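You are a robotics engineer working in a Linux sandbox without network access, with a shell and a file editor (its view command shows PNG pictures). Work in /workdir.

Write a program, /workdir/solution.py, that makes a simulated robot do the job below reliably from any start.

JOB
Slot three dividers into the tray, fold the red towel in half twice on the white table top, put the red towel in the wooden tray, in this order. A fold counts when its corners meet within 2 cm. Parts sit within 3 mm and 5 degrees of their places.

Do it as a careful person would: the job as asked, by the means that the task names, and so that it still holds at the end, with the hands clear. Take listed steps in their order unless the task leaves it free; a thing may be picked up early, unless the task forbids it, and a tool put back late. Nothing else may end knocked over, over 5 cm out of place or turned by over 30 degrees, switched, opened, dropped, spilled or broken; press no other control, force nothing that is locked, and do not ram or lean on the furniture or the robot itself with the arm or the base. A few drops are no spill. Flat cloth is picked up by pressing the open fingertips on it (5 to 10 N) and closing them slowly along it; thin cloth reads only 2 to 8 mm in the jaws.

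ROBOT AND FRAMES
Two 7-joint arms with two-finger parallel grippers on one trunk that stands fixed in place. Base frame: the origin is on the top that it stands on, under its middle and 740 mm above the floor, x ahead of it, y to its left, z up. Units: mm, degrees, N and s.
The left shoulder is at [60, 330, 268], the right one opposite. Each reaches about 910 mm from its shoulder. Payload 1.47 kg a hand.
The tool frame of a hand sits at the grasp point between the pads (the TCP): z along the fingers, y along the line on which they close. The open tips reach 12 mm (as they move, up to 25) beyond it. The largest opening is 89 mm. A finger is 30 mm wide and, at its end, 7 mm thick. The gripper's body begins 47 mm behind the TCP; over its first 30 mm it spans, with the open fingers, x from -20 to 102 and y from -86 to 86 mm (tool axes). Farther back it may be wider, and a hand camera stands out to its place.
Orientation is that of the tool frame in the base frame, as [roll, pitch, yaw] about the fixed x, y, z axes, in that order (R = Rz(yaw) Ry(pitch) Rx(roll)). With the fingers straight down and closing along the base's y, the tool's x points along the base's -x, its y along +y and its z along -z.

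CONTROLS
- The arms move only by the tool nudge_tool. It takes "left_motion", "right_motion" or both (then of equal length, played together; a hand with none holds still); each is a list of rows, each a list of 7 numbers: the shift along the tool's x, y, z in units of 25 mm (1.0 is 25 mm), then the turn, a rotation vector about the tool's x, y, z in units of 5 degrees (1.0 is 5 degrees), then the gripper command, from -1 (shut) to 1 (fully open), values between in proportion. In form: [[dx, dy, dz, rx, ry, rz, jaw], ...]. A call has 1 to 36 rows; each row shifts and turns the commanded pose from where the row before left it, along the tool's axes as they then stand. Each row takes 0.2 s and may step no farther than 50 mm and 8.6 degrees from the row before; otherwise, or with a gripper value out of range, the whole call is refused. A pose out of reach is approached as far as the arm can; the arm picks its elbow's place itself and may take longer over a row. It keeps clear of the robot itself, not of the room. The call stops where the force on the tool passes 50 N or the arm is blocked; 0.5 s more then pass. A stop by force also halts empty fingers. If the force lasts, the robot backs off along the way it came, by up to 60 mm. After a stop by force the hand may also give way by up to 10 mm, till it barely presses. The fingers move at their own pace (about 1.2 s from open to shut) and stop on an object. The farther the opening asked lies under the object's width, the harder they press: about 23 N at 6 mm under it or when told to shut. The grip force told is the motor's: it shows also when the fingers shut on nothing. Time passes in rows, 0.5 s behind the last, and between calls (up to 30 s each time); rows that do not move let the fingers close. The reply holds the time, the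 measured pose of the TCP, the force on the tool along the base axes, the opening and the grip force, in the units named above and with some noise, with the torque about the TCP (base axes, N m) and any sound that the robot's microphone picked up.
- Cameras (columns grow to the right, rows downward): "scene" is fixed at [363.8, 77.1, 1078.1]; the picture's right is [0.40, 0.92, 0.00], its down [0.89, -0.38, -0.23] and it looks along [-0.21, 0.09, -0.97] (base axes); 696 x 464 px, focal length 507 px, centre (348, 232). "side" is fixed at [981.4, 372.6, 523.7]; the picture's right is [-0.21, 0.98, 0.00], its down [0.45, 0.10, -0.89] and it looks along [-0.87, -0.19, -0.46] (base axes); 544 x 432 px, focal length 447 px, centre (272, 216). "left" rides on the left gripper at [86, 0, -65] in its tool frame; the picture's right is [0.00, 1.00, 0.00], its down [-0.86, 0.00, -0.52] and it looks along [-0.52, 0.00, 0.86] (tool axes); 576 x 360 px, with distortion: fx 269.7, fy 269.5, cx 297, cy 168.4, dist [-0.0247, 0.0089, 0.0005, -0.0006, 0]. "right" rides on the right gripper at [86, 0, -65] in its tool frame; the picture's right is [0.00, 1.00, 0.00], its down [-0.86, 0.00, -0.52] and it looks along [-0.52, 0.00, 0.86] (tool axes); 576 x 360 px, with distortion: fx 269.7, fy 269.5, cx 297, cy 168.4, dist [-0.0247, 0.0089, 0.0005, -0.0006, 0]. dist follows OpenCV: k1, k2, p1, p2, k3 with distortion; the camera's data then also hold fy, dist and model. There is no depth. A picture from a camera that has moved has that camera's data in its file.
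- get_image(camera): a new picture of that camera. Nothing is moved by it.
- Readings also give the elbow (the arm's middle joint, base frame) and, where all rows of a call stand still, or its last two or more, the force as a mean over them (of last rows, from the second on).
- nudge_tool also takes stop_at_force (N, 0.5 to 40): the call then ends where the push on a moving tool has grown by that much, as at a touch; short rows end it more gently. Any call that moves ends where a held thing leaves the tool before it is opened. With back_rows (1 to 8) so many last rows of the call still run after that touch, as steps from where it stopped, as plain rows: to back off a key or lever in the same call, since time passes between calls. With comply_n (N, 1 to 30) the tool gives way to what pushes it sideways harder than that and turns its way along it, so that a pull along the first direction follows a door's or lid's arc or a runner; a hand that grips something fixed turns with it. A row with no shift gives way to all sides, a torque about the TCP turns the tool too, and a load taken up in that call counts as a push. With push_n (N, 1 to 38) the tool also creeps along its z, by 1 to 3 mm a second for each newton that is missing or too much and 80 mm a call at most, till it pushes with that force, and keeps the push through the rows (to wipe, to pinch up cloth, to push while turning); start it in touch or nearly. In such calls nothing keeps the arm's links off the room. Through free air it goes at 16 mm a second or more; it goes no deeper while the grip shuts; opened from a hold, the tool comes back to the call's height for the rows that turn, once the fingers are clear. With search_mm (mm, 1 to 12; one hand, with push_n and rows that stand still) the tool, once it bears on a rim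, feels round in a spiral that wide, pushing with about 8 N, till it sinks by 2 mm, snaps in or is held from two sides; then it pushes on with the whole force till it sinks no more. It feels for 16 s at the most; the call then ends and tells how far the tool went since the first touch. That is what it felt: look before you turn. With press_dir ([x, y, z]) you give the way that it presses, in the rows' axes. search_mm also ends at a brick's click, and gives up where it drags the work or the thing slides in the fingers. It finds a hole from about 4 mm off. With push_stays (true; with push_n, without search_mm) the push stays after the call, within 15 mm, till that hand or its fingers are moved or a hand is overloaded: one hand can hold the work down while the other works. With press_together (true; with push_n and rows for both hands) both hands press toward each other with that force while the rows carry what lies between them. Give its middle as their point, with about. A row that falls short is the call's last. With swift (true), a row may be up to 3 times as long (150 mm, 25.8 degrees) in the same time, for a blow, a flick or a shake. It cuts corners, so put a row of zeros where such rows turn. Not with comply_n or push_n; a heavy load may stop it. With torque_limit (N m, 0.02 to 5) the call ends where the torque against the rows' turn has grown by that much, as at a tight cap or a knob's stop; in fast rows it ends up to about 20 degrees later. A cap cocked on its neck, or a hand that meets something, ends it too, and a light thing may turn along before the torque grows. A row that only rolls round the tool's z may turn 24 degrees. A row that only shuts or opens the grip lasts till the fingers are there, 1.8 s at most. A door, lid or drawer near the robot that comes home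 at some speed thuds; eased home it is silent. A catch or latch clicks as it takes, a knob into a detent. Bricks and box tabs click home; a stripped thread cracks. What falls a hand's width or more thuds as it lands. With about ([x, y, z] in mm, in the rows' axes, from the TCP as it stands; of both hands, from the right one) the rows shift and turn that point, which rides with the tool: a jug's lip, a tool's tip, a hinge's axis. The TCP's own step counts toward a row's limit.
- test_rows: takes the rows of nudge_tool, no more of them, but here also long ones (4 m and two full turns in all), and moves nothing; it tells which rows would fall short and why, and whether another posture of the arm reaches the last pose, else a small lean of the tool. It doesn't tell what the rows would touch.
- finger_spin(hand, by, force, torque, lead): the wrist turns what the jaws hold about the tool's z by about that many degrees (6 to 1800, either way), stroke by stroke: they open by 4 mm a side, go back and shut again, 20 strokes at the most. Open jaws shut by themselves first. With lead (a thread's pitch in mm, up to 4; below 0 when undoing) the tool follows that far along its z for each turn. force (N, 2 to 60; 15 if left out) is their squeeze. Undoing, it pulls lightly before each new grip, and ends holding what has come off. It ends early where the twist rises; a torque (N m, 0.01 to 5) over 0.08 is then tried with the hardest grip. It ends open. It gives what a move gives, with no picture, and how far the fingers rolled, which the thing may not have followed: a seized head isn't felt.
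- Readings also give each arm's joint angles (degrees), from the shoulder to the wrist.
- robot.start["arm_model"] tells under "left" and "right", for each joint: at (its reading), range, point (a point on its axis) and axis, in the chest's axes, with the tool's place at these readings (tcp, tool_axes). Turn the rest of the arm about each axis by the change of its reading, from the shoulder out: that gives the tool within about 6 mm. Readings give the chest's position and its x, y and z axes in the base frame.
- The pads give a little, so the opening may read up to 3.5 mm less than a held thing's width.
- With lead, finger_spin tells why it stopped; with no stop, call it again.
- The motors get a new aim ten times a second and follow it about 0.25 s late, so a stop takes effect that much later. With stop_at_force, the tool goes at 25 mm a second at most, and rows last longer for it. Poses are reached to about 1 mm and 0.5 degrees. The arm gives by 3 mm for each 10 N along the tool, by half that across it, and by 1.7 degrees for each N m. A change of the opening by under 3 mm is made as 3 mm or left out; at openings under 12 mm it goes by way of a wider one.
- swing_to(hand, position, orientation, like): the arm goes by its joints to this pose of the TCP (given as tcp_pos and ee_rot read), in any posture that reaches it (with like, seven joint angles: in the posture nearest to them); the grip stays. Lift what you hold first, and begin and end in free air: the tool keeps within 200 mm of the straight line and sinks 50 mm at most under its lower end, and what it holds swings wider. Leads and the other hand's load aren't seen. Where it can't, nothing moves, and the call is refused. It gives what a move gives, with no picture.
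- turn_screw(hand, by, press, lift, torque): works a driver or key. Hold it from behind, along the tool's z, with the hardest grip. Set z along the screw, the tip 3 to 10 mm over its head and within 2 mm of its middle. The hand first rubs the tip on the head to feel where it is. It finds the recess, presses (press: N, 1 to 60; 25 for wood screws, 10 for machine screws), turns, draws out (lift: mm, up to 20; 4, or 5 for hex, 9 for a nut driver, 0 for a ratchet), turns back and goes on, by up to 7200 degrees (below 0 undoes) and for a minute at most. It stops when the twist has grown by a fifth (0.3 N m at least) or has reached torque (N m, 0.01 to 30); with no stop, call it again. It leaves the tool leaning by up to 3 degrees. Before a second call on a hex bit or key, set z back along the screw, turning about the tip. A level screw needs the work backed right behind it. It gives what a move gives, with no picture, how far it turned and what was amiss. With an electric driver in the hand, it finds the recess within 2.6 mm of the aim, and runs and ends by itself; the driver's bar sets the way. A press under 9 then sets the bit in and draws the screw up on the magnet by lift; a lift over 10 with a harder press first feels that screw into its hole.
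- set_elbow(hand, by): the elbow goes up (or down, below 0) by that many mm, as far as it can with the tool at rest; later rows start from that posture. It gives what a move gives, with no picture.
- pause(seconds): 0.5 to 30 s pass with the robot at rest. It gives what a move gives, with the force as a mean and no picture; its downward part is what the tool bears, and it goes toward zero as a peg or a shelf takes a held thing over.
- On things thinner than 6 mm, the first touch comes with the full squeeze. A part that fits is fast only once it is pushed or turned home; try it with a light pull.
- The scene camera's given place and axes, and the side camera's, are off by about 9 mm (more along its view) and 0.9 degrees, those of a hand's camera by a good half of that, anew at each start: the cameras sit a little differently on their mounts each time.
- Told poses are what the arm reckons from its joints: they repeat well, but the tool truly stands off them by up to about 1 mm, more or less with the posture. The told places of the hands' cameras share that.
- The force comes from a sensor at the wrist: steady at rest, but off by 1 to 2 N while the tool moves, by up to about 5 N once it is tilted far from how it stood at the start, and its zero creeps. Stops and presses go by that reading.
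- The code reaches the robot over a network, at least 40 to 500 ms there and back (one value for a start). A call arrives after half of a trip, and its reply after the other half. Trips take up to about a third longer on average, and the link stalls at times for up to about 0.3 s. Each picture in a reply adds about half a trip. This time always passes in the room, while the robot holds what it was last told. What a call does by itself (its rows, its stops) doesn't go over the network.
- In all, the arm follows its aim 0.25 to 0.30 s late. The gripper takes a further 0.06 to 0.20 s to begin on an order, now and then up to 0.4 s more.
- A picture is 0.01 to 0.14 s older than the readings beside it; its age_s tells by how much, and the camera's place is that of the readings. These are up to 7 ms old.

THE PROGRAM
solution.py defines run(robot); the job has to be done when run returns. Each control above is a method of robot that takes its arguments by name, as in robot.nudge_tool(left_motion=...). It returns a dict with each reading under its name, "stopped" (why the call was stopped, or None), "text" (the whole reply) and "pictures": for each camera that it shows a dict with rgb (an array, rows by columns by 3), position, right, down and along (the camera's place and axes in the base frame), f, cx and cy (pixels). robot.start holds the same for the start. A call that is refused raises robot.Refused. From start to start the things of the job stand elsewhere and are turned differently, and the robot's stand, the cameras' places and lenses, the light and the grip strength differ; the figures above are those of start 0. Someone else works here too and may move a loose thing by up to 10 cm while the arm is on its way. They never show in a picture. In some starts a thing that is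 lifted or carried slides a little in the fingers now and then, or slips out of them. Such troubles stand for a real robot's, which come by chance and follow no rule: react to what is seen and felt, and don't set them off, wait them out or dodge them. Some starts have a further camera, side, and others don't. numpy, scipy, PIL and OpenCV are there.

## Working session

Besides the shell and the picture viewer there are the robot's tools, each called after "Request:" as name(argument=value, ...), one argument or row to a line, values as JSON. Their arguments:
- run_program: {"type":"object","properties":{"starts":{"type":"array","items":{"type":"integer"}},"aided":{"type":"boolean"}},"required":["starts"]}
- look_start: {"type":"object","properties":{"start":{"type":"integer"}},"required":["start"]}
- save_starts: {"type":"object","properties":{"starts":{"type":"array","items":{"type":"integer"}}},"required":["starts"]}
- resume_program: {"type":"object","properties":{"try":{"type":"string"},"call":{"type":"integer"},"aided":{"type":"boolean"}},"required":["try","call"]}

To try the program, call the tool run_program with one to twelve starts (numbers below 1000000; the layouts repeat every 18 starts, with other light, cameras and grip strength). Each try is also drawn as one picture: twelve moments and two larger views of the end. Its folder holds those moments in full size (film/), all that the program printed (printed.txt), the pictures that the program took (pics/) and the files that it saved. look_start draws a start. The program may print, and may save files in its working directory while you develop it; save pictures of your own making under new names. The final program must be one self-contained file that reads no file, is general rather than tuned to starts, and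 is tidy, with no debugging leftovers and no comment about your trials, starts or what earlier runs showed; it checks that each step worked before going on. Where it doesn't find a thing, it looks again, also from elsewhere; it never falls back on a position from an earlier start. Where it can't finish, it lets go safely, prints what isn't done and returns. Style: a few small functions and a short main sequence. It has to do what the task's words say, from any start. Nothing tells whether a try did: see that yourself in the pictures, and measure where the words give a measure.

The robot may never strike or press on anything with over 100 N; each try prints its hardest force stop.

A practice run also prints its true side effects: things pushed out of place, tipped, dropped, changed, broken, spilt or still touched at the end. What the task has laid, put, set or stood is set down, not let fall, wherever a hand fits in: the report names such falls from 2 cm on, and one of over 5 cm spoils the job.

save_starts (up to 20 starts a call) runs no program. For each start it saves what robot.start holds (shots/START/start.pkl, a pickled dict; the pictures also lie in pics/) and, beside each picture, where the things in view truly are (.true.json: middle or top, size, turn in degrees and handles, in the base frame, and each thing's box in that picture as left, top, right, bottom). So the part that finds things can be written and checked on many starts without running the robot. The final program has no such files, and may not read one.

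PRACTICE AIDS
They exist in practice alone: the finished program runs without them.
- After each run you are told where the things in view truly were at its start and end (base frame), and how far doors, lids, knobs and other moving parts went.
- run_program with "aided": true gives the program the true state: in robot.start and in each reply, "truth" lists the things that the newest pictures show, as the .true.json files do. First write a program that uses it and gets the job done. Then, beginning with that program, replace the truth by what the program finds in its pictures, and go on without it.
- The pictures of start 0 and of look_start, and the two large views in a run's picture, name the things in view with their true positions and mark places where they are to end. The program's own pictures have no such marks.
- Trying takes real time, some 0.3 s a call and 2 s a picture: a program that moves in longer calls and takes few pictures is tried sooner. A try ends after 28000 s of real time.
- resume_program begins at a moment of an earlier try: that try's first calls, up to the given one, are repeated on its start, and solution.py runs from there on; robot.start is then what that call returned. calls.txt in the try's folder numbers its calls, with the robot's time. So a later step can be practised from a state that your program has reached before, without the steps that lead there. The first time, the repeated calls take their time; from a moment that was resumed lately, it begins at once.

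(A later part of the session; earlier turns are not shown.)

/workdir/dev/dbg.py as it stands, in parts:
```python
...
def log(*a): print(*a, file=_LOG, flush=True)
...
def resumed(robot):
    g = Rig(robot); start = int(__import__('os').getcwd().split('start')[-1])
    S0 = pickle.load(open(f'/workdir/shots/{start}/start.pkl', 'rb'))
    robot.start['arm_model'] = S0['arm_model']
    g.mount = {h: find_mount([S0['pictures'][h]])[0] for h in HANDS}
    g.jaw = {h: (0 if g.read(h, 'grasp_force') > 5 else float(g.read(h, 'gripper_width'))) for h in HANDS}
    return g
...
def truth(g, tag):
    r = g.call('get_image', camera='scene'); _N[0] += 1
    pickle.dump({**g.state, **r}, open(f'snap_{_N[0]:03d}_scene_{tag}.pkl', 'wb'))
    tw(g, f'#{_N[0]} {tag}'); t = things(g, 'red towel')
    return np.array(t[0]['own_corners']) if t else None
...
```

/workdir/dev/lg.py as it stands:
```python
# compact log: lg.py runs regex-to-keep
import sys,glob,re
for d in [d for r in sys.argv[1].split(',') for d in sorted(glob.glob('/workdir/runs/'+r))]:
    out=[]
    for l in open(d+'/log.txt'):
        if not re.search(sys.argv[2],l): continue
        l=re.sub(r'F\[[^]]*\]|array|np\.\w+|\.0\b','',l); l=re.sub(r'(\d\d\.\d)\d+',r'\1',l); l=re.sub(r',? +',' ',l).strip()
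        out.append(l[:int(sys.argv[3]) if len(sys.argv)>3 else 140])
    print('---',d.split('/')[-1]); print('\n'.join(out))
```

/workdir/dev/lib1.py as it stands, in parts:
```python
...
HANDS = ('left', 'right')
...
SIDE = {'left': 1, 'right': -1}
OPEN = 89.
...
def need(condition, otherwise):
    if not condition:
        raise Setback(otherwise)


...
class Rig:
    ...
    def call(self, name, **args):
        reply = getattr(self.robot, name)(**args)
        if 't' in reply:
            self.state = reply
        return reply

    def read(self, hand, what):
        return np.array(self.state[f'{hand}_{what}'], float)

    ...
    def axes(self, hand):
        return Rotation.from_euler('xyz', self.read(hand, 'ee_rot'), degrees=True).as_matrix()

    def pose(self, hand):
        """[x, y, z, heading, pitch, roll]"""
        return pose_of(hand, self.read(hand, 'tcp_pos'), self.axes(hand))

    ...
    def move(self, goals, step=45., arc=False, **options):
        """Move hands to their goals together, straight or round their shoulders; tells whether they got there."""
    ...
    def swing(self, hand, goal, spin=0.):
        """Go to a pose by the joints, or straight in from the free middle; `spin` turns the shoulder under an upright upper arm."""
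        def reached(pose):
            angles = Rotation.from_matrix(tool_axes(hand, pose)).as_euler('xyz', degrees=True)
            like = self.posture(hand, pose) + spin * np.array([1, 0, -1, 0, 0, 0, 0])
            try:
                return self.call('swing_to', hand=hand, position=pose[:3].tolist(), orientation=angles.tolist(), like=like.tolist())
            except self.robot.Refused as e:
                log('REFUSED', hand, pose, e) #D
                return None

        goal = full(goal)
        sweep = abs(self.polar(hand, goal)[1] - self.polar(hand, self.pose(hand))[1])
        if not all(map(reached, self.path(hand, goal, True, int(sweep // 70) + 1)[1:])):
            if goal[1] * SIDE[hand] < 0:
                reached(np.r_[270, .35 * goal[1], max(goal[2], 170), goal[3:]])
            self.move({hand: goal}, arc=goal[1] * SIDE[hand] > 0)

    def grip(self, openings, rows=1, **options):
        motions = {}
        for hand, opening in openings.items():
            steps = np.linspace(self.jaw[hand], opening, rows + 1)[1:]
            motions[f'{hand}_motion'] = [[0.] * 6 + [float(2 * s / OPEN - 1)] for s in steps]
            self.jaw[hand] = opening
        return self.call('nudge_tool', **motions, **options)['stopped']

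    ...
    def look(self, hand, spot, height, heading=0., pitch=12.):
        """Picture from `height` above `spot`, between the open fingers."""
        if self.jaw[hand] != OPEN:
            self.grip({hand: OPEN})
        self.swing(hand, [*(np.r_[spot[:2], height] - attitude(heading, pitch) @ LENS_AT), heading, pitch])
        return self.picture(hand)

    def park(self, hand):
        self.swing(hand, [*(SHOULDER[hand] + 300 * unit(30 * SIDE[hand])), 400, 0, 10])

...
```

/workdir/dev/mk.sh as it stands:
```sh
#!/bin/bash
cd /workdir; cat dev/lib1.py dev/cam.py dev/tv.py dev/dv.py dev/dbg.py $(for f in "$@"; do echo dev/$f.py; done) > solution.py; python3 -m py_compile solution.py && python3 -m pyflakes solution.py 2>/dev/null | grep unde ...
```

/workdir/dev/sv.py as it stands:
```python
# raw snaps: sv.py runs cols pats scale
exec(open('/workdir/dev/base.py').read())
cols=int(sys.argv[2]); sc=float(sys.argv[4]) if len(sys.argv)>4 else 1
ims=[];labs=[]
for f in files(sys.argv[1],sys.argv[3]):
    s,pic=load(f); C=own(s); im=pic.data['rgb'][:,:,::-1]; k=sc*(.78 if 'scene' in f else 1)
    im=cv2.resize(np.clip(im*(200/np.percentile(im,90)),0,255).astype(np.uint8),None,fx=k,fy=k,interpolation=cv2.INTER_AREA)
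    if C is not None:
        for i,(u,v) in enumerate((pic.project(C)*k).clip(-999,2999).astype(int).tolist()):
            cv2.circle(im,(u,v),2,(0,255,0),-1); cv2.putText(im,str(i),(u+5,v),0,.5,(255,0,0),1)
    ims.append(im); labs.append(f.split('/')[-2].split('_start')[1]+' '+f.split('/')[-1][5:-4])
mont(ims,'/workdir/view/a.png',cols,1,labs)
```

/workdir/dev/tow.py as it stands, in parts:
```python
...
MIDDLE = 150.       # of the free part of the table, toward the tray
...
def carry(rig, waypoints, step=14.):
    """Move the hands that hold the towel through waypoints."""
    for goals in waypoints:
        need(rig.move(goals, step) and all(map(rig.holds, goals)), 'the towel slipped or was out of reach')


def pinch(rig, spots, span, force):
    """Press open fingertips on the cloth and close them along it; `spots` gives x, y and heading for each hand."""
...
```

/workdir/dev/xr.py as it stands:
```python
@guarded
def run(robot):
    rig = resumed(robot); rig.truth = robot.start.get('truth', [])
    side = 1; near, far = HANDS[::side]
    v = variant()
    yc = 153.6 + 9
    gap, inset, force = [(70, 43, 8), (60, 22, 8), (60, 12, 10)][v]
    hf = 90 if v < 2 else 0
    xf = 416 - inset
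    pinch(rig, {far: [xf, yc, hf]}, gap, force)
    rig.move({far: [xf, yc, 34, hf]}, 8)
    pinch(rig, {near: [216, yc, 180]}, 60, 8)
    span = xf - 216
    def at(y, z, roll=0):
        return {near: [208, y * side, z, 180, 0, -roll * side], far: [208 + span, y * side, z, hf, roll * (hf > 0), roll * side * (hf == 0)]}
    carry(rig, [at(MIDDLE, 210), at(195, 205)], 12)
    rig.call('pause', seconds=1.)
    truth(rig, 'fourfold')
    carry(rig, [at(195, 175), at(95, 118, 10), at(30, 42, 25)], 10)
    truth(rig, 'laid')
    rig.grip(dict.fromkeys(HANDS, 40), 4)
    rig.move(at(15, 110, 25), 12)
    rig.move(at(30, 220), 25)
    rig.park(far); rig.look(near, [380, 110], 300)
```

```bash
cd /workdir; python3 dev/lg.py '060*,061*,062*' '.' 170 | head -90
```

```text
--- 060_start8
VARIANT 0
REFUSED right [373. 162.6 120. 90. 0. 0. ] it found no way there; nothing moved
REFUSED right [270. 56.9 170. 90. 0. 0. ] it found no way there; nothing moved
SHORT 320.7 right hand out of reach approached as far as the arm can: row 9 (row 9: the arm would meet the other arm; short by 43 mm and 5 degrees)
SHORT 321.5 right hand out of reach approached as far as the arm can: row 1 (row 1: the arm would meet the other arm; short by 21 mm and 1 degrees)
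Traceback (most recent call last):
File "solution.py" line 654 in run
try: f(robot)
~^^^^^^^
File "solution.py" line 1010 in run
pinch(rig {far: [xf yc hf]} gap force)
~~~~~^^^^^^^^^^^^^^^^^^^^^^^^^^^^^^^^^^^^^^
File "solution.py" line 691 in pinch
need(rig.move(at(48) 25) 'the hand did not reach the towel')
~~~~^^^^^^^^^^^^^^^^^^^^^^^^^^^^^^^^^^^^^^^^^^^^^^^^^^^^^^^^^^
File "solution.py" line 24 in need
raise Setback(otherwise)
<run_path>.Setback: the hand did not reach the towel
--- 061_start8
VARIANT 1
REFUSED right [394. 162.6 120. 90. 0. 0. ] it found no way there; nothing moved
SHORT 320.8 right hand out of reach approached as far as the arm can: row 1 (row 1: the arm would meet the other arm; short by 28 mm and 0 degrees)
SHORT 322.7 right hand out of reach approached as far as the arm can: row 1 (row 1: the arm would meet the other arm; short by 24 mm and 0 degrees)
Traceback (most recent call last):
File "solution.py" line 654 in run
try: f(robot)
~^^^^^^^
File "solution.py" line 1010 in run
pinch(rig {far: [xf yc hf]} gap force)
~~~~~^^^^^^^^^^^^^^^^^^^^^^^^^^^^^^^^^^^^^^
File "solution.py" line 691 in pinch
need(rig.move(at(48) 25) 'the hand did not reach the towel')
~~~~^^^^^^^^^^^^^^^^^^^^^^^^^^^^^^^^^^^^^^^^^^^^^^^^^^^^^^^^^^
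File "solution.py" line 24 in need
raise Setback(otherwise)
<run_path>.Setback: the hand did not reach the towel
--- 062_start8
VARIANT 2
REFUSED right [404. 162.6 120. 0. 0. 0. ] it found no way there; nothing moved
STOP 319 stopped (left hand): the force on the tool passed its limit at 50 N (the readings are from after the stop); the commanded pose is now the measured one
STOP 320.2 stopped in row 4 (left hand): the force on the tool passed its limit at 74 N (the readings are from after the stop) (hand on the other arm); the comma
SHORT 320.2 right hand out of reach approached as far as the arm can: row 4 (row 4: the arm would meet the other arm; short by 36 mm and 2 degrees)
STOP 321.6 stopped in row 4 (left hand): the force on the tool passed its limit at 63 N (the readings are from after the stop) (hand on the other arm); the comma
SHORT 321.6 right hand out of reach approached as far as the arm can: row 4 (row 4: the arm would meet the other arm; short by 10 mm and 1 degrees)
Traceback (most recent call last):
File "solution.py" line 654 in run
try: f(robot)
~^^^^^^^
File "solution.py" line 1010 in run
pinch(rig {far: [xf yc hf]} gap force)
~~~~~^^^^^^^^^^^^^^^^^^^^^^^^^^^^^^^^^^^^^^
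File "solution.py" line 691 in pinch
need(rig.move(at(48) 25) 'the hand did not reach the towel')
~~~~^^^^^^^^^^^^^^^^^^^^^^^^^^^^^^^^^^^^^^^^^^^^^^^^^^^^^^^^^^
File "solution.py" line 24 in need
raise Setback(otherwise)
<run_path>.Setback: the hand did not reach the towel
```

```bash
cd /workdir; python3 - <<'E'
s=open('dev/lib1.py').read()
s=s.replace("self.move({hand: goal}, arc=goal[1] * SIDE[hand] > 0)","self.move({hand: goal}, arc=goal[1] * SIDE[hand] > 0, stop_at_force=10)")
open('dev/lib1.py','w').write(s)
s=open('dev/xr.py').read()
s=s.replace("    pinch(rig, {far: [xf, yc, hf]}, gap, force)","    rig.swing(near, [216, yc, 120, 180])\n    pinch(rig, {far: [xf, yc, hf]}, gap, force)")
open('dev/xr.py','w').write(s)
E
echo 0 > dev/var.json; dev/mk.sh tow xr
```

```text
(no output)
```

Request:
resume_program(
  try="040_start8",
  call=169,
  aided=true,
)

```text
start 8: the program ran to its end; ended at 385 s after 31 calls; force stops 0; side effects: none; picture: runs/063_start8/film.png
truly, at the start (base frame, mm): tray divider middle [262.0, -159.0, 30.0], turned 145.0 degrees; tray divider middle [284.0, -126.0, 30.0], turned 145.0 degrees; tray divider middle [307.0, -93.0, 30.0], turned 145.0 degrees; red towel middle [210.0, 162.0, 20.0], its own corners [[270.0, 258.0, 1.0], [165.0, 260.0, 3.0], [83.0, 53.0, 1.0], [297.0, 104.0, 1.0]], 28% lying open; white table top top [100.0, 200.0, 0.0], turned 90.0 degrees; wooden tray top [274.0, 550.0, 6.0], turned 90.0 degrees; wooden tray middle [222.0, 550.0, 20.0], turned 90.0 degrees; slotted block middle [284.0, -126.0, 11.0], turned 145.0 degrees
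truly, at the end (base frame, mm): tray divider middle [262.0, -159.0, 30.0], turned 145.0 degrees; tray divider middle [284.0, -126.0, 30.0], turned 145.0 degrees; tray divider middle [307.0, -93.0, 30.0], turned 145.0 degrees; red towel middle [318.0, 80.0, 11.0], its own corners [[420.0, 60.0, 1.0], [400.0, 165.0, 5.0], [414.0, 154.0, 1.0], [417.0, 64.0, 15.0]], 27% lying open; white table top top [100.0, 200.0, 0.0], turned 90.0 degrees; wooden tray top [274.0, 550.0, 6.0], turned 90.0 degrees; slotted block middle [284.0, -126.0, 11.0], turned 145.0 degrees
```

```bash
cd /workdir; python3 dev/lg.py '063*' '.' 170 | head -90
```

```text
--- 063_start8
VARIANT 0
S pinched t 338.1 call 8 | l [ 216 163 120 -180 0 0] w88.8 | r [371 162 42 90 0 0] w5.3
S pinched t 353.5 call 15 | l [ 215 163 44 -180 0 0] w1.7 | r [373 163 36 90 0 0] w5.3
T #1 fourfold t 361 call 19 ([[400 142 74] [396 241 83] [400 235 71] [392 147 75]] 0.17 203 'spread' 99)
T #2 laid t 368.7 call 23 ([[420 60 1] [401 161 8] [413 154 1] [417 66 14]] 0.26 48 'spread' 103)
T #3 run t 385.1 call 31 ([[420 60 1] [400 165 5] [414 154 1] [417 64 15]] 0.27 45 'spread' 106)
```

```bash
cd /workdir; for r in 041 042 043 044 045 047 048 049 050 051 052; do echo "-- $r"; grep -h 'VARIANT' runs/${r}_start8/log.txt; grep -E '  T|pinched' runs/${r}_start8/log.txt | sed 's/\.0//g; s/, / /g; s/F\[[^]]*\]//g' | cut -c1-125 | awk 'NR>1' | head -9; done; sed -n '/^def run/,$p' runs/045_start8/solution.py | head -40
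```

```text
-- 041
  S pinched t 345 call 10 | l [ 220  155   42 -180    0    0]  w5.6 | r [397 153  40   0   0   0]  w3.9 
  T #2 pinched t 345 call 11 ([[418 30 2] [415 278 1] [410 295 1] [416 27 1]] 0.42 49)
  T #3 pinched t 345 call 12 ([[418 30 2] [415 278 1] [410 295 1] [416 27 1]] 0.42 49)
  T #4 pinched t 345 call 13 ([[418 30 2] [415 278 1] [410 295 1] [416 27 1]] 0.42 49)
  T #5 up t 348.7 call 15 ([[416 147 36] [406 157 42] [411 153 15] [411 153 35]] 07 195)
  T #6 up t 354 call 18 ([[415 182 6] [408 207 12] [411 185 1] [413 185 5]] 07 166)
  T #7 laid t 358.8 call 20 ([[414 149 1] [410 187 9] [410 173 1] [413 166 1]] 0.23 51)
  T #8 laid t 358.8 call 21 ([[414 149 1] [410 187 9] [410 173 1] [413 166 1]] 0.23 51)
  T #9 laid t 358.8 call 22 ([[414 149 1] [410 187 9] [410 173 1] [413 166 1]] 0.23 51)
-- 042
  S pinched t 342.3 call 10 | l [220 157  41 180   0   0]  w4.5 | r [398 154  39   0   0   0]  w4.8 
  T #2 pinched t 342.3 call 11 ([[415 26 2] [429 262 2] [427 277 1] [415 28 1]] 0.41 48)
  T #3 up t 346.3 call 13 ([[415 145 68] [422 152 86] [421 153 63] [407 152 69]] 07 229)
  T #4 up t 357 call 17 ([[473 47 51] [483 40 71] [480 41 46] [478 53 51]] 07 212)
  T #5 hang t 357 call 18 ([[473 47 51] [483 40 71] [480 41 46] [478 53 51]] 07 212)
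  T #6 hang t 357 call 19 ([[473 47 51] [483 40 71] [480 41 46] [478 53 51]] 07 212)
  T #7 mid t 358.5 call 21 ([[457 51 40] [466 42 59] [466 45 34] [464 57 40]] 07 206)
  T #8 laid t 360.1 call 23 ([[425 55 20] [436 44 39] [433 48 14] [433 60 19]] 07 192)
  T #9 laid t 360.1 call 24 ([[422 54 20] [433 44 39] [431 48 14] [431 60 19]] 07 192)
-- 043
VARIANT 0
  S pinched t 401.2 call 10 | l [ 218  156   32 -180    0    0]  w9.5 | r [397 153  29   0   0   0]  w12.3 stopped in row 7 (
  T #2 pinched t 401.2 call 11 ([[420 25 2] [418 269 1] [416 278 1] [421 30 1]] 0.4 35)
  T #3 up t 405.2 call 13 ([[420 148 51] [412 149 72] [407 147 48] [418 157 54]] 07 215)
  T #4 up t 409.1 call 16 ([[421 175 47] [414 174 68] [409 173 44] [419 184 51]] 07 212)
  T #5 laid t 414.7 call 18 ([[434 121 1] [425 135 8] [415 150 7] [423 139 5]] 0.22 50)
  T #6 laid t 414.7 call 19 ([[434 121 1] [425 135 8] [415 150 7] [423 139 5]] 0.22 50)
  T #7 run t 430.3 call 27 ([[434 121 1] [425 136 9] [415 150 8] [422 140 5]] 0.25 34)
-- 044
VARIANT 1
  S pinched t 343.8 call 10 | l [ 218  156   41 -180    0    0]  w5.3 | r [396 153  39   0   0   0]  w4.8 
  T #2 pinched t 343.8 call 11 ([[413 24 2] [411 282 1] [406 301 1] [413 28 1]] 0.43 45)
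  T #3 up t 347.6 call 13 ([[413 154 55] [405 158 58] [389 155 23] [408 161 55]] 06 215)
  T #4 up t 351.4 call 16 ([[413 176 51] [405 180 55] [388 178 20] [408 183 51]] 07 211)
  T #5 laid t 357 call 18 ([[422 114 1] [407 128 1] [398 164 1] [418 123 7]] 0.23 46)
  T #6 laid t 357 call 19 ([[422 114 1] [407 128 1] [398 164 1] [418 123 7]] 0.23 46)
  T #7 run t 372.2 call 27 ([[422 113 1] [408 128 1] [400 163 1] [419 122 7]] 0.29 20)
-- 045
VARIANT 2
  S pinched t 339.2 call 10 | l [215 154  43 -90   0   0]  w11.2 | r [399 154  38  90  -1   1]  w7.6 
  T #2 pinched t 339.2 call 11 ([[423 -5 2] [419 306 1] [416 319 1] [421 -2 1]] 0.49 27)
  T #3 up t 342.3 call 13 ([[421 132 30] [403 176 27] [395 276 2] [357 37 1]] 0.29 156)
  T #4 up t 348.5 call 16 ([[420 206 49] [407 226 53] [379 288 2] [252 87 1]] 0.23 181)
  T #5 laid t 354.5 call 18 ([[431 110 1] [408 148 1] [337 247 1] [253 62 1]] 0.33 42)
  T #6 laid t 354.5 call 19 ([[431 110 1] [408 148 1] [337 247 1] [253 62 1]] 0.33 41)
  T #7 run t 369.3 call 27 ([[429 102 1] [410 152 1] [338 246 1] [250 62 1]] 0.34 49)
-- 047
  T #2 pushed t 380.7 call 7 ([[428 109 2] [432 93 7] [435 112 2] [424 114 2]] 0.26 29)
  T #3 jogged t 383.7 call 10 ([[428 111 1] [431 101 6] [437 117 4] [426 119 4]] 0.26 23)
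  T #4 run t 387.3 call 13 ([[428 111 1] [431 101 6] [437 117 4] [426 119 4]] 0.26 23)
-- 048
VARIANT 0
  S pinched t 407.1 call 8 | l [322   8  42   0   0   0]  w3.6 | r [ 320 -480  400    0   10    0]  w39.5 
  T #2 pinched t 407.1 call 9 ([[426 112 1] [431 102 6] [435 119 5] [423 121 5]] 0.23 48)
  T #3 up t 413 call 12 ([[394 109 68] [384 120 111] [390 121 87] [391 131 62]] 08 251)
  T #4 hang t 419.3 call 16 ([[395 112 68] [385 121 111] [391 122 87] [391 133 62]] 08 251)
  T #5 hang t 422.7 call 18 ([[325 189 65] [317 179 107] [314 183 84] [304 182 59]] 09 250)
  T #6 up t 430.7 call 22 ([[392 118 67] [379 129 109] [386 131 85] [383 140 61]] 09 252)
  T #7 over t 441.8 call 26 ([[346 623 18] [333 634 59] [341 636 36] [337 646 11]] 09 203)
  T #8 laid t 450.1 call 30 ([[348 591 7] [320 578 12] [335 597 11] [329 623 13]] 0.15 92)
  T #9 laid t 450.1 call 31 ([[348 591 7] [320 578 12] [335 597 11] [329 623 13]] 0.15 92)
-- 049
VARIANT 1
  S pinched t 402.5 call 8 | l [321  13  42   0   0   0]  w6.4 | r [ 320 -480  400    0   10    0]  w39.5 
  T #2 pinched t 402.5 call 9 ([[429 93 1] [432 83 6] [439 99 6] [427 101 5]] 0.21 50)
  T #3 up t 408.1 call 12 ([[400 135 120] [401 147 136] [409 150 111] [398 140 125]] 0.1 267)
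  T #4 hang t 414.5 call 16 ([[399 136 120] [401 148 136] [409 152 111] [398 142 125]] 0.1 267)
  T #5 hang t 417.9 call 18 ([[301 196 120] [296 194 133] [291 202 109] [297 189 124]] 0.1 267)
  T #6 up t 427.8 call 22 ([[394 144 119] [390 149 133] [399 155 107] [387 148 124]] 0.1 268)
  T #7 over t 437.9 call 26 ([[336 491 18] [335 502 32] [344 506 7] [332 497 23]] 0.1 175)
  T #8 laid t 445.3 call 30 ([[365 509 7] [354 576 7] [368 511 7] [356 517 9]] 0.16 55)
  T #9 laid t 445.3 call 31 ([[365 509 7] [354 576 7] [368 511 7] [356 517 9]] 0.16 55)
-- 050
VARIANT 0
  S pinched t 336.3 call 8 | l [323 155  42   0   0   0]  w3.9 | r [ 320 -480  400    0   10    0]  w59.6 
  T #2 pinched t 336.3 call 9 ([[415 25 2] [401 276 3] [405 286 1] [416 29 1]] 0.39 50)
  T #3 pinched t 336.3 call 10 ([[415 25 2] [401 276 3] [405 286 1] [416 29 1]] 0.39 50)
  T #4 up t 340.5 call 12 ([[404 123 73] [364 175 74] [391 152 62] [406 146 75]] 09 238)
  T #5 hang t 346.6 call 16 ([[404 122 73] [363 173 74] [390 150 62] [405 144 75]] 0.1 238)
  T #6 up t 351.2 call 19 ([[404 121 73] [363 173 74] [390 150 62] [405 144 75]] 0.1 238)
  T #7 over t 357.1 call 22 ([[390 -26 23] [364 39 25] [389 13 14] [401 1 25]] 0.1 189)
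  T #8 laid t 366 call 26 ([[416 178 2] [368 192 1] [418 187 1] [414 179 1]] 0.24 48)
  T #9 run t 378.3 call 31 ([[416 178 2] [368 192 1] [418 186 1] [414 179 1]] 0.26 37)
-- 051
VARIANT 1
  S pinched t 336.3 call 8 | l [353 156  41   0  -1   0]  w3.1 | r [ 320 -480  400    0   10    0]  w59.6 
  T #2 pinched t 336.3 call 9 ([[441 53 3] [429 268 3] [431 279 1] [439 52 1]] 0.42 49)
  T #3 pinched t 336.3 call 10 ([[441 53 3] [429 268 3] [431 279 1] [439 52 1]] 0.42 49)
  T #4 up t 340.5 call 12 ([[436 143 95] [406 170 79] [410 169 60] [414 171 84]] 0.1 236)
  T #5 hang t 344.6 call 15 ([[436 143 95] [406 170 78] [410 169 60] [414 171 84]] 0.1 235)
  T #6 up t 347.2 call 17 ([[436 142 95] [406 169 78] [410 168 60] [414 171 84]] 0.1 235)
  T #7 over t 353 call 20 ([[437 9 50] [407 35 34] [410 34 15] [414 37 40]] 0.1 191)
  T #8 laid t 362.3 call 24 ([[445 206 2] [419 201 1] [417 176 2] [435 196 1]] 0.22 48)
  T #9 run t 370.1 call 29 ([[445 205 2] [419 200 2] [417 175 2] [435 195 1]] 0.25 39)
-- 052
  T #2 z2 t 398.5 call 9 ([[425 121 1] [426 118 6] [434 127 4] [423 128 4]] 0.26 22)
  T #3 z0 t 407.9 call 17 ([[423 143 1] [423 141 6] [431 151 4] [420 151 5]] 0.26 21)
  T #4 1.5 t 416.7 call 24 ([[419 165 1] [421 168 6] [427 173 3] [415 172 4]] 0.27 21)
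  T #5 5 t 425.6 call 31 ([[418 186 1] [421 198 1] [425 195 6] [414 193 5]] 0.27 20)
  T #6 run t 429.2 call 34 ([[418 186 1] [421 198 1] [425 195 6] [414 193 5]] 0.27 20)
def run(robot):
    rig = resumed(robot); side = (1 if START % 18 in (0, 3, 8, 9, 10, 13, 17) else -1)
    near, far = HANDS[::side]
    pic = rig.look(near, [380, 150 * side], 380, 0, 5)
    o = towel_outline(pic); (cx, cy), (w, h), a = cv2.minAreaRect(o.astype(np.float32)); log('rect', cx, cy, w, h, a)
    x0, x1 = o[:, 0].min(), o[:, 0].max(); y = (o[:, 1].min() + o[:, 1].max()) / 2; log(x0, x1, y)
    x0, x1 = cx - 107, cx + 107
    v = variant()
    span, force, inset, edge = [(89, 16, 18, 0), (68, 10, 18, 0), (56, 8, 12, 1), (89, 6, 6, 0)][v]
    H = (-90 * side, 90 * side) if edge else (180, 0)
    pinch2(rig, {near: [x0 + max(inset, 12), cy, H[0]], far: [x1 - inset, cy, H[1]]}, span, force); truth(rig, 'pinched')
    a, b = rig.pose(near)[0], rig.pose(far)[0]
    if edge: a, b = a + 20, b - 20
    def at(y, z, roll=0, dx=10):
        if edge: return {near: [a + dx, y, z, H[0], -roll, 0], far: [b + dx, y, z, H[1], roll, 0]}
        return {near: [a + dx, y, z, 180, 0, -roll * side], far: [b + dx, y, z, 0, 0, roll * side]}
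    rig.move(at(cy, 210, 0, 0), step=12); show(rig, 'up'); truth(rig, 'up')
    rig.move(at(230 * side, 200), step=12); rig.call('pause', seconds=2.); show(rig, 'up'); truth(rig, 'up')
    glide(rig, [at(75 * side, 115, 10), at(10 * side, 42, 25)], 10); show(rig, 'laid'); truth(rig, 'laid')
    rig.picture(far, 'laid')
    rig.grip({h: 40 for h in HANDS}, 4)
    rig.move(at(-5 * side, 110, 25), step=12); rig.move(at(10 * side, 200), step=25)
    rig.park(far); rig.grip({near: OPEN}); rig.look(near, [400, 110 * side], 240)
```

```bash
cd /workdir; ls runs/041_start8 runs/042_start8 runs/050_start8 runs/063_start8 | grep snap | tr '\n' ' '; python3 dev/sv.py 041_start8,042_start8,050_start8,063_start8 3 'right_pinched,left_pinched,right_hang,left_hang,left_run' .75
```

```text
snap_001_left_run.pkl snap_002_scene_pinched.pkl snap_003_left_pinched.pkl snap_004_right_pinched.pkl snap_005_scene_up.pkl snap_006_scene_up.pkl snap_007_scene_laid.pkl snap_008_left_laid.pkl snap_009_right_laid.pkl snap_010_left_run.pkl snap_001_left_run.pkl snap_002_scene_pinched.pkl snap_003_scene_up.pkl snap_004_scene_up.pkl snap_005_left_hang.pkl snap_006_right_hang.pkl snap_007_scene_mid.pkl snap_008_scene_laid.pkl snap_009_left_laid.pkl snap_010_right_laid.pkl snap_011_left_run.pkl snap_001_left_run.pkl snap_002_scene_pinched.pkl snap_003_left_pinched.pkl snap_004_scene_up.pkl snap_005_right_hang.pkl snap_006_scene_up.pkl snap_007_scene_over.pkl snap_008_scene_laid.pkl snap_009_left_run.pkl snap_001_scene_fourfold.pkl snap_002_scene_laid.pkl snap_003_left_run.pkl 
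```

View /workdir/view/a.png

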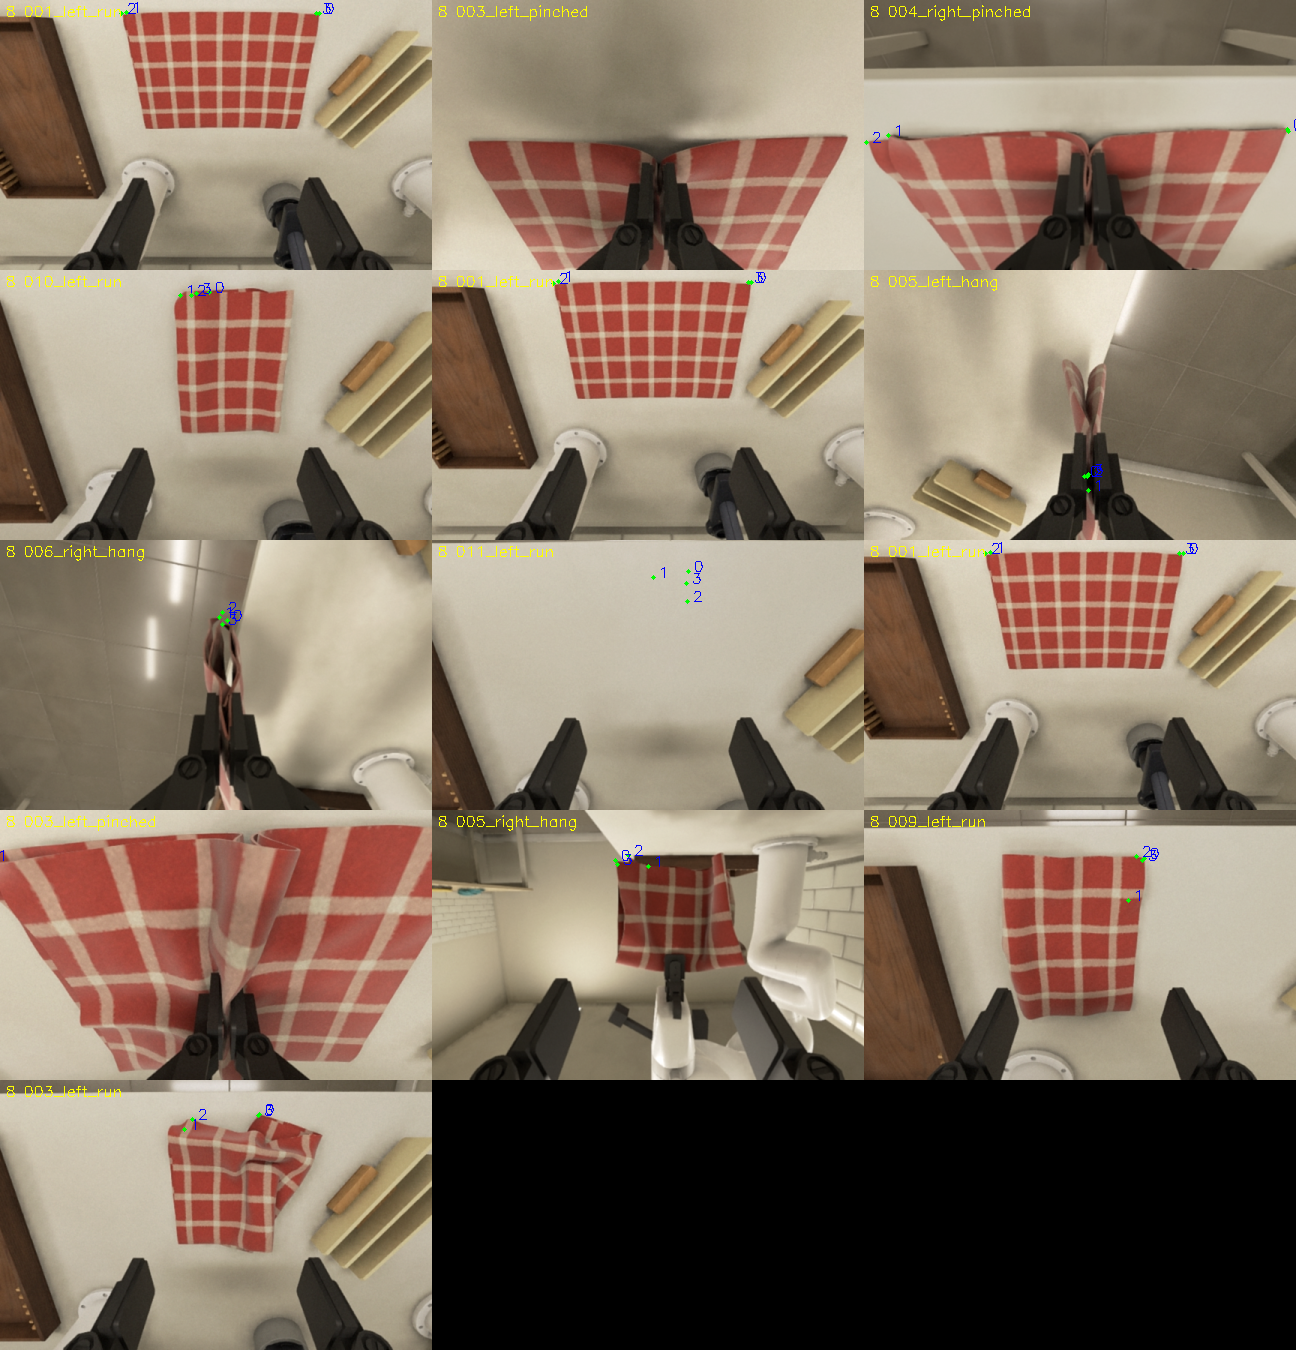

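```bash
cd /workdir; cat > dev/xr.py <<'E'
def pinch_b(rig, spots, span, force):
    def at(z):
        return {hand: [x, y, z, heading] for hand, (x, y, heading) in spots.items()}
    for hand in spots:
        rig.jaw[hand] = span
        rig.swing(hand, at(120)[hand])
    need(rig.move(at(30), 25), 'the hand did not reach the towel')
    free = {h: (rig.read(h, 'wrist_torque'), rig.read(h, 'wrist_force')) for h in spots}
    def tq(h): return (rig.read(h, 'wrist_torque') - free[h][0]) @ rig.axes(h)
    def tell(tag): log(tag, *[(h, (tq(h) * 1000).round(), (rig.read(h, 'wrist_force') - free[h][1]).round(1), rig.pose(h)[2:].round(1), rig.read(h, 'gripper_width')) for h in spots])
    rig.move(at(8), 4, stop_at_force=4)
    rig.grip(dict.fromkeys(spots, span), 4, push_n=force); tell('pressed')
    for _ in range(2):
        rig.call('nudge_tool', **{f'{h}_motion': [[0, 0, 0, float(tq(h)[0] * 2.5 / 5), 0, 0, 2 * span / OPEN - 1]] + [[0] * 6 + [2 * span / OPEN - 1]] * 3 for h in spots}, push_n=force); tell('balanced')
    for s in (span * .66, span * .33, 0):
        rig.grip(dict.fromkeys(spots, s), 4, push_n=force); tell('closing')
    rig.move(at(48), 8)
@guarded
def run(robot):
    rig = resumed(robot); rig.truth = robot.start.get('truth', [])
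    side = 1; near, far = HANDS[::side]
    yc = 153.6 + 9
    xf, xn = 416 - 45, 204 + 35
    pinch_b(rig, {near: [xn, yc, 180], far: [xf, yc, 0]}, 80, 8); truth(rig, 'pinched')
    span = xf - xn + 2
    def at(y, z, roll=0):
        return {near: [235, y * side, z, 180, 0, -roll * side], far: [235 + span, y * side, z, 0, 0, roll * side]}
    carry(rig, [at(MIDDLE, 210), at(195, 205)], 16)
    truth(rig, 'fourfold')
    carry(rig, [at(195, 175), at(95, 118, 10), at(30, 42, 25)], 12)
    truth(rig, 'laid')
    rig.grip(dict.fromkeys(HANDS, 40), 4)
    rig.move(at(15, 110, 25), 20)
    rig.move(at(30, 220))
    rig.park(far); rig.look(near, [380, 110], 300)
E
dev/mk.sh tow xr
```

```text
(no output)
```

Request:
resume_program(
  try="040_start8",
  call=169,
  aided=true,
)

```text
start 8: the program ran to its end; ended at 350 s after 14 calls; force stops 0; side effects: lt towel is still touched; picture: runs/064_start8/film.png
truly, at the start (base frame, mm): tray divider middle [262.0, -159.0, 30.0], turned 145.0 degrees; tray divider middle [284.0, -126.0, 30.0], turned 145.0 degrees; tray divider middle [307.0, -93.0, 30.0], turned 145.0 degrees; red towel middle [210.0, 162.0, 20.0], its own corners [[270.0, 258.0, 1.0], [165.0, 260.0, 3.0], [83.0, 53.0, 1.0], [297.0, 104.0, 1.0]], 28% lying open; white table top top [100.0, 200.0, 0.0], turned 90.0 degrees; wooden tray top [274.0, 550.0, 6.0], turned 90.0 degrees; wooden tray middle [222.0, 550.0, 20.0], turned 90.0 degrees; slotted block middle [284.0, -126.0, 11.0], turned 145.0 degrees
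truly, at the end (base frame, mm): tray divider middle [262.0, -159.0, 30.0], turned 145.0 degrees; tray divider middle [284.0, -126.0, 30.0], turned 145.0 degrees; tray divider middle [307.0, -93.0, 30.0], turned 145.0 degrees; red towel middle [317.0, 152.0, 67.0], its own corners [[425.0, 110.0, 1.0], [421.0, 169.0, 17.0], [428.0, 180.0, 1.0], [425.0, 115.0, 1.0]], 15% lying open; white table top top [100.0, 200.0, 0.0], turned 90.0 degrees; wooden tray top [274.0, 550.0, 6.0], turned 90.0 degrees; slotted block middle [284.0, -126.0, 11.0], turned 145.0 degrees; wooden tray middle [222.0, 550.0, 20.0], turned 90.0 degrees
crashed
```

```bash
cd /workdir; python3 dev/lg.py '064*' '.' 220 | head -90
```

```text
--- 064_start8
pressed ('left' ([-140. -40. -10.]) ([-1.3 0.5 8.4]) ([ 16.8 179.9 -0.2 0. ]) (81.5)) ('right' ([-190. -10. 9.]) ([-0.9 -1.1 7.7]) ([17.8 -0.1 0.3 0. ]) (81.2))
balanced ('left' ([-130. 0. 0.]) ([-1.  0.5 8.3]) ([ 16.8 179.9 -0.2 0. ]) (81.5)) ('right' ([-140. -11. 50.]) ([-0.7 -1.  7.6]) ([17.7 0.3 0.1 -0.3]) (81.2))
balanced ('left' ([-60. -20. -0.]) ([-2.2 0.3 7.9]) ([ 16.8 180.  -0.  -0.3]) (81.5)) ('right' ([-70. -21. 30.]) ([-0.8 -0.3 7.5]) ([17.7 0.3 -0.  -0.4]) (81.2))
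closing ('left' ([20. -0. 20.]) ([ 0.8 -0.5 8.9]) ([ 24.5 179.8 -0.3 -0.1]) (51.5)) ('right' ([100. -19. 1.]) ([0.4 0.8 8.5]) ([25.1 0.4 0.5 -0.1]) (51.5))
closing ('left' ([90. 50. 10.]) ([-0.7 0.  9.4]) ([ 27.  179.9 -0.3 -0.4]) (26.3)) ('right' ([-30. 0. -0.]) ([0.8 1.2 7.6]) ([27.6 -0.1 0.1 -0.1]) (26.))
closing ('left' ([-20. 20. 10.]) ([ 0.7 -0.9 5.5]) ([ 27.3 179.7 -0.2 -0.2]) (12.9)) ('right' ([-80. -40. 10.]) ([-0.7 -0.1 7.3]) ([27.8 -0.  0.1 -0.3]) (7.6))
T #1 pinched t 347.2 call 13 ([[420 31 2] [420 270 2] [417 286 1] [420 35 1]] 0.4 51 'spread' 255)
SHORT 349.7 left hand out of reach approached as far as the arm can: row 7 (row 7: the arm would meet the other arm; short by 8 mm and 1 degrees)
Traceback (most recent call last):
File "solution.py" line 654 in run
try: f(robot)
~^^^^^^^
File "solution.py" line 1028 in run
carry(rig [at(MIDDLE 210) at(195 205)] 16)
~~~~~^^^^^^^^^^^^^^^^^^^^^^^^^^^^^^^^^^^^^^^^^^
File "solution.py" line 680 in carry
need(rig.move(goals step) and all(map(rig.holds goals)) 'the towel slipped or was out of reach')
~~~~^^^^^^^^^^^^^^^^^^^^^^^^^^^^^^^^^^^^^^^^^^^^^^^^^^^^^^^^^^^^^^^^^^^^^^^^^^^^^^^^^^^^^^^^^^^^^^^
File "solution.py" line 24 in need
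raise Setback(otherwise)
<run_path>.Setback: the towel slipped or was out of reach
```

```bash
cd /workdir; ls; ls dev; wc -l dev/*.py; cat dev/mk.sh
```

```text
__pycache__
dev
pics
runs
shots
solution.py
start0
view
base.py
cam.py
dbg.py
div.py
dv.py
e1.py
e10.py
e11.py
e12.py
e13.py
e14.py
e15.py
e2.py
e3.py
e4.py
e5.py
e6.py
e7.py
e8.py
e9.py
geo.py
l7.py
last.sh
lg.py
lib0.py
lib1.py
lib1_old.py
mk.sh
mont.py
mounts.pkl
oc.py
ov.py
ov2.py
sv.py
t1.py
t10.py
t11.py
t12.py
t13.py
t14.py
t15.py
t16.py
t2.py
t3.py
t4.py
t5.py
t6.py
t7.py
t8.py
t9.py
tc.py
tow.py
tow0.py
tow1.py
tow2.py
tv.py
tv_old.py
var.json
vis0.py
vis1.py
x1.py
x10.py
x11.py
x12.py
x13.py
x14.py
x15.py
x16.py
x2.py
x3.py
x4.py
x5.py
x6.py
x7.py
x8.py
x9.py
xl.py
xr.py
    28 dev/base.py
   151 dev/cam.py
    61 dev/dbg.py
   222 dev/div.py
    97 dev/dv.py
    15 dev/e1.py
    69 dev/e10.py
    24 dev/e11.py
    20 dev/e12.py
    16 dev/e13.py
    13 dev/e14.py
    16 dev/e15.py
    14 dev/e2.py
    23 dev/e3.py
    20 dev/e4.py
    14 dev/e5.py
    30 dev/e6.py
    21 dev/e7.py
    56 dev/e8.py
    14 dev/e9.py
    23 dev/geo.py
     8 dev/l7.py
     9 dev/lg.py
    63 dev/lib0.py
   220 dev/lib1.py
   155 dev/lib1_old.py
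    16 dev/mont.py
    12 dev/oc.py
    14 dev/ov.py
    17 dev/ov2.py
    12 dev/sv.py
    16 dev/t1.py
     8 dev/t10.py
    15 dev/t11.py
    15 dev/t12.py
     4 dev/t13.py
    20 dev/t14.py
     7 dev/t15.py
     6 dev/t16.py
    69 dev/t2.py
    43 dev/t3.py
    23 dev/t4.py
    14 dev/t5.py
    31 dev/t6.py
    16 dev/t7.py
     9 dev/t8.py
    13 dev/t9.py
    21 dev/tc.py
   335 dev/tow.py
   110 dev/tow0.py
   270 dev/tow1.py
   246 dev/tow2.py
   136 dev/tv.py
    88 dev/tv_old.py
    72 dev/vis0.py
    86 dev/vis1.py
    25 dev/x1.py
    37 dev/x10.py
    16 dev/x11.py
    20 dev/x12.py
    16 dev/x13.py
    19 dev/x14.py
     6 dev/x15.py
     9 dev/x16.py
    19 dev/x2.py
    23 dev/x3.py
    46 dev/x4.py
    14 dev/x5.py
    27 dev/x6.py
     7 dev/x7.py
    19 dev/x8.py
    25 dev/x9.py
    23 dev/xl.py
    35 dev/xr.py
  3532 total
#!/bin/bash
cd /workdir; cat dev/lib1.py dev/cam.py dev/tv.py dev/dv.py dev/dbg.py $(for f in "$@"; do echo dev/$f.py; done) > solution.py; python3 -m py_compile solution.py && python3 -m pyflakes solution.py 2>/dev/null | grep undefined
```

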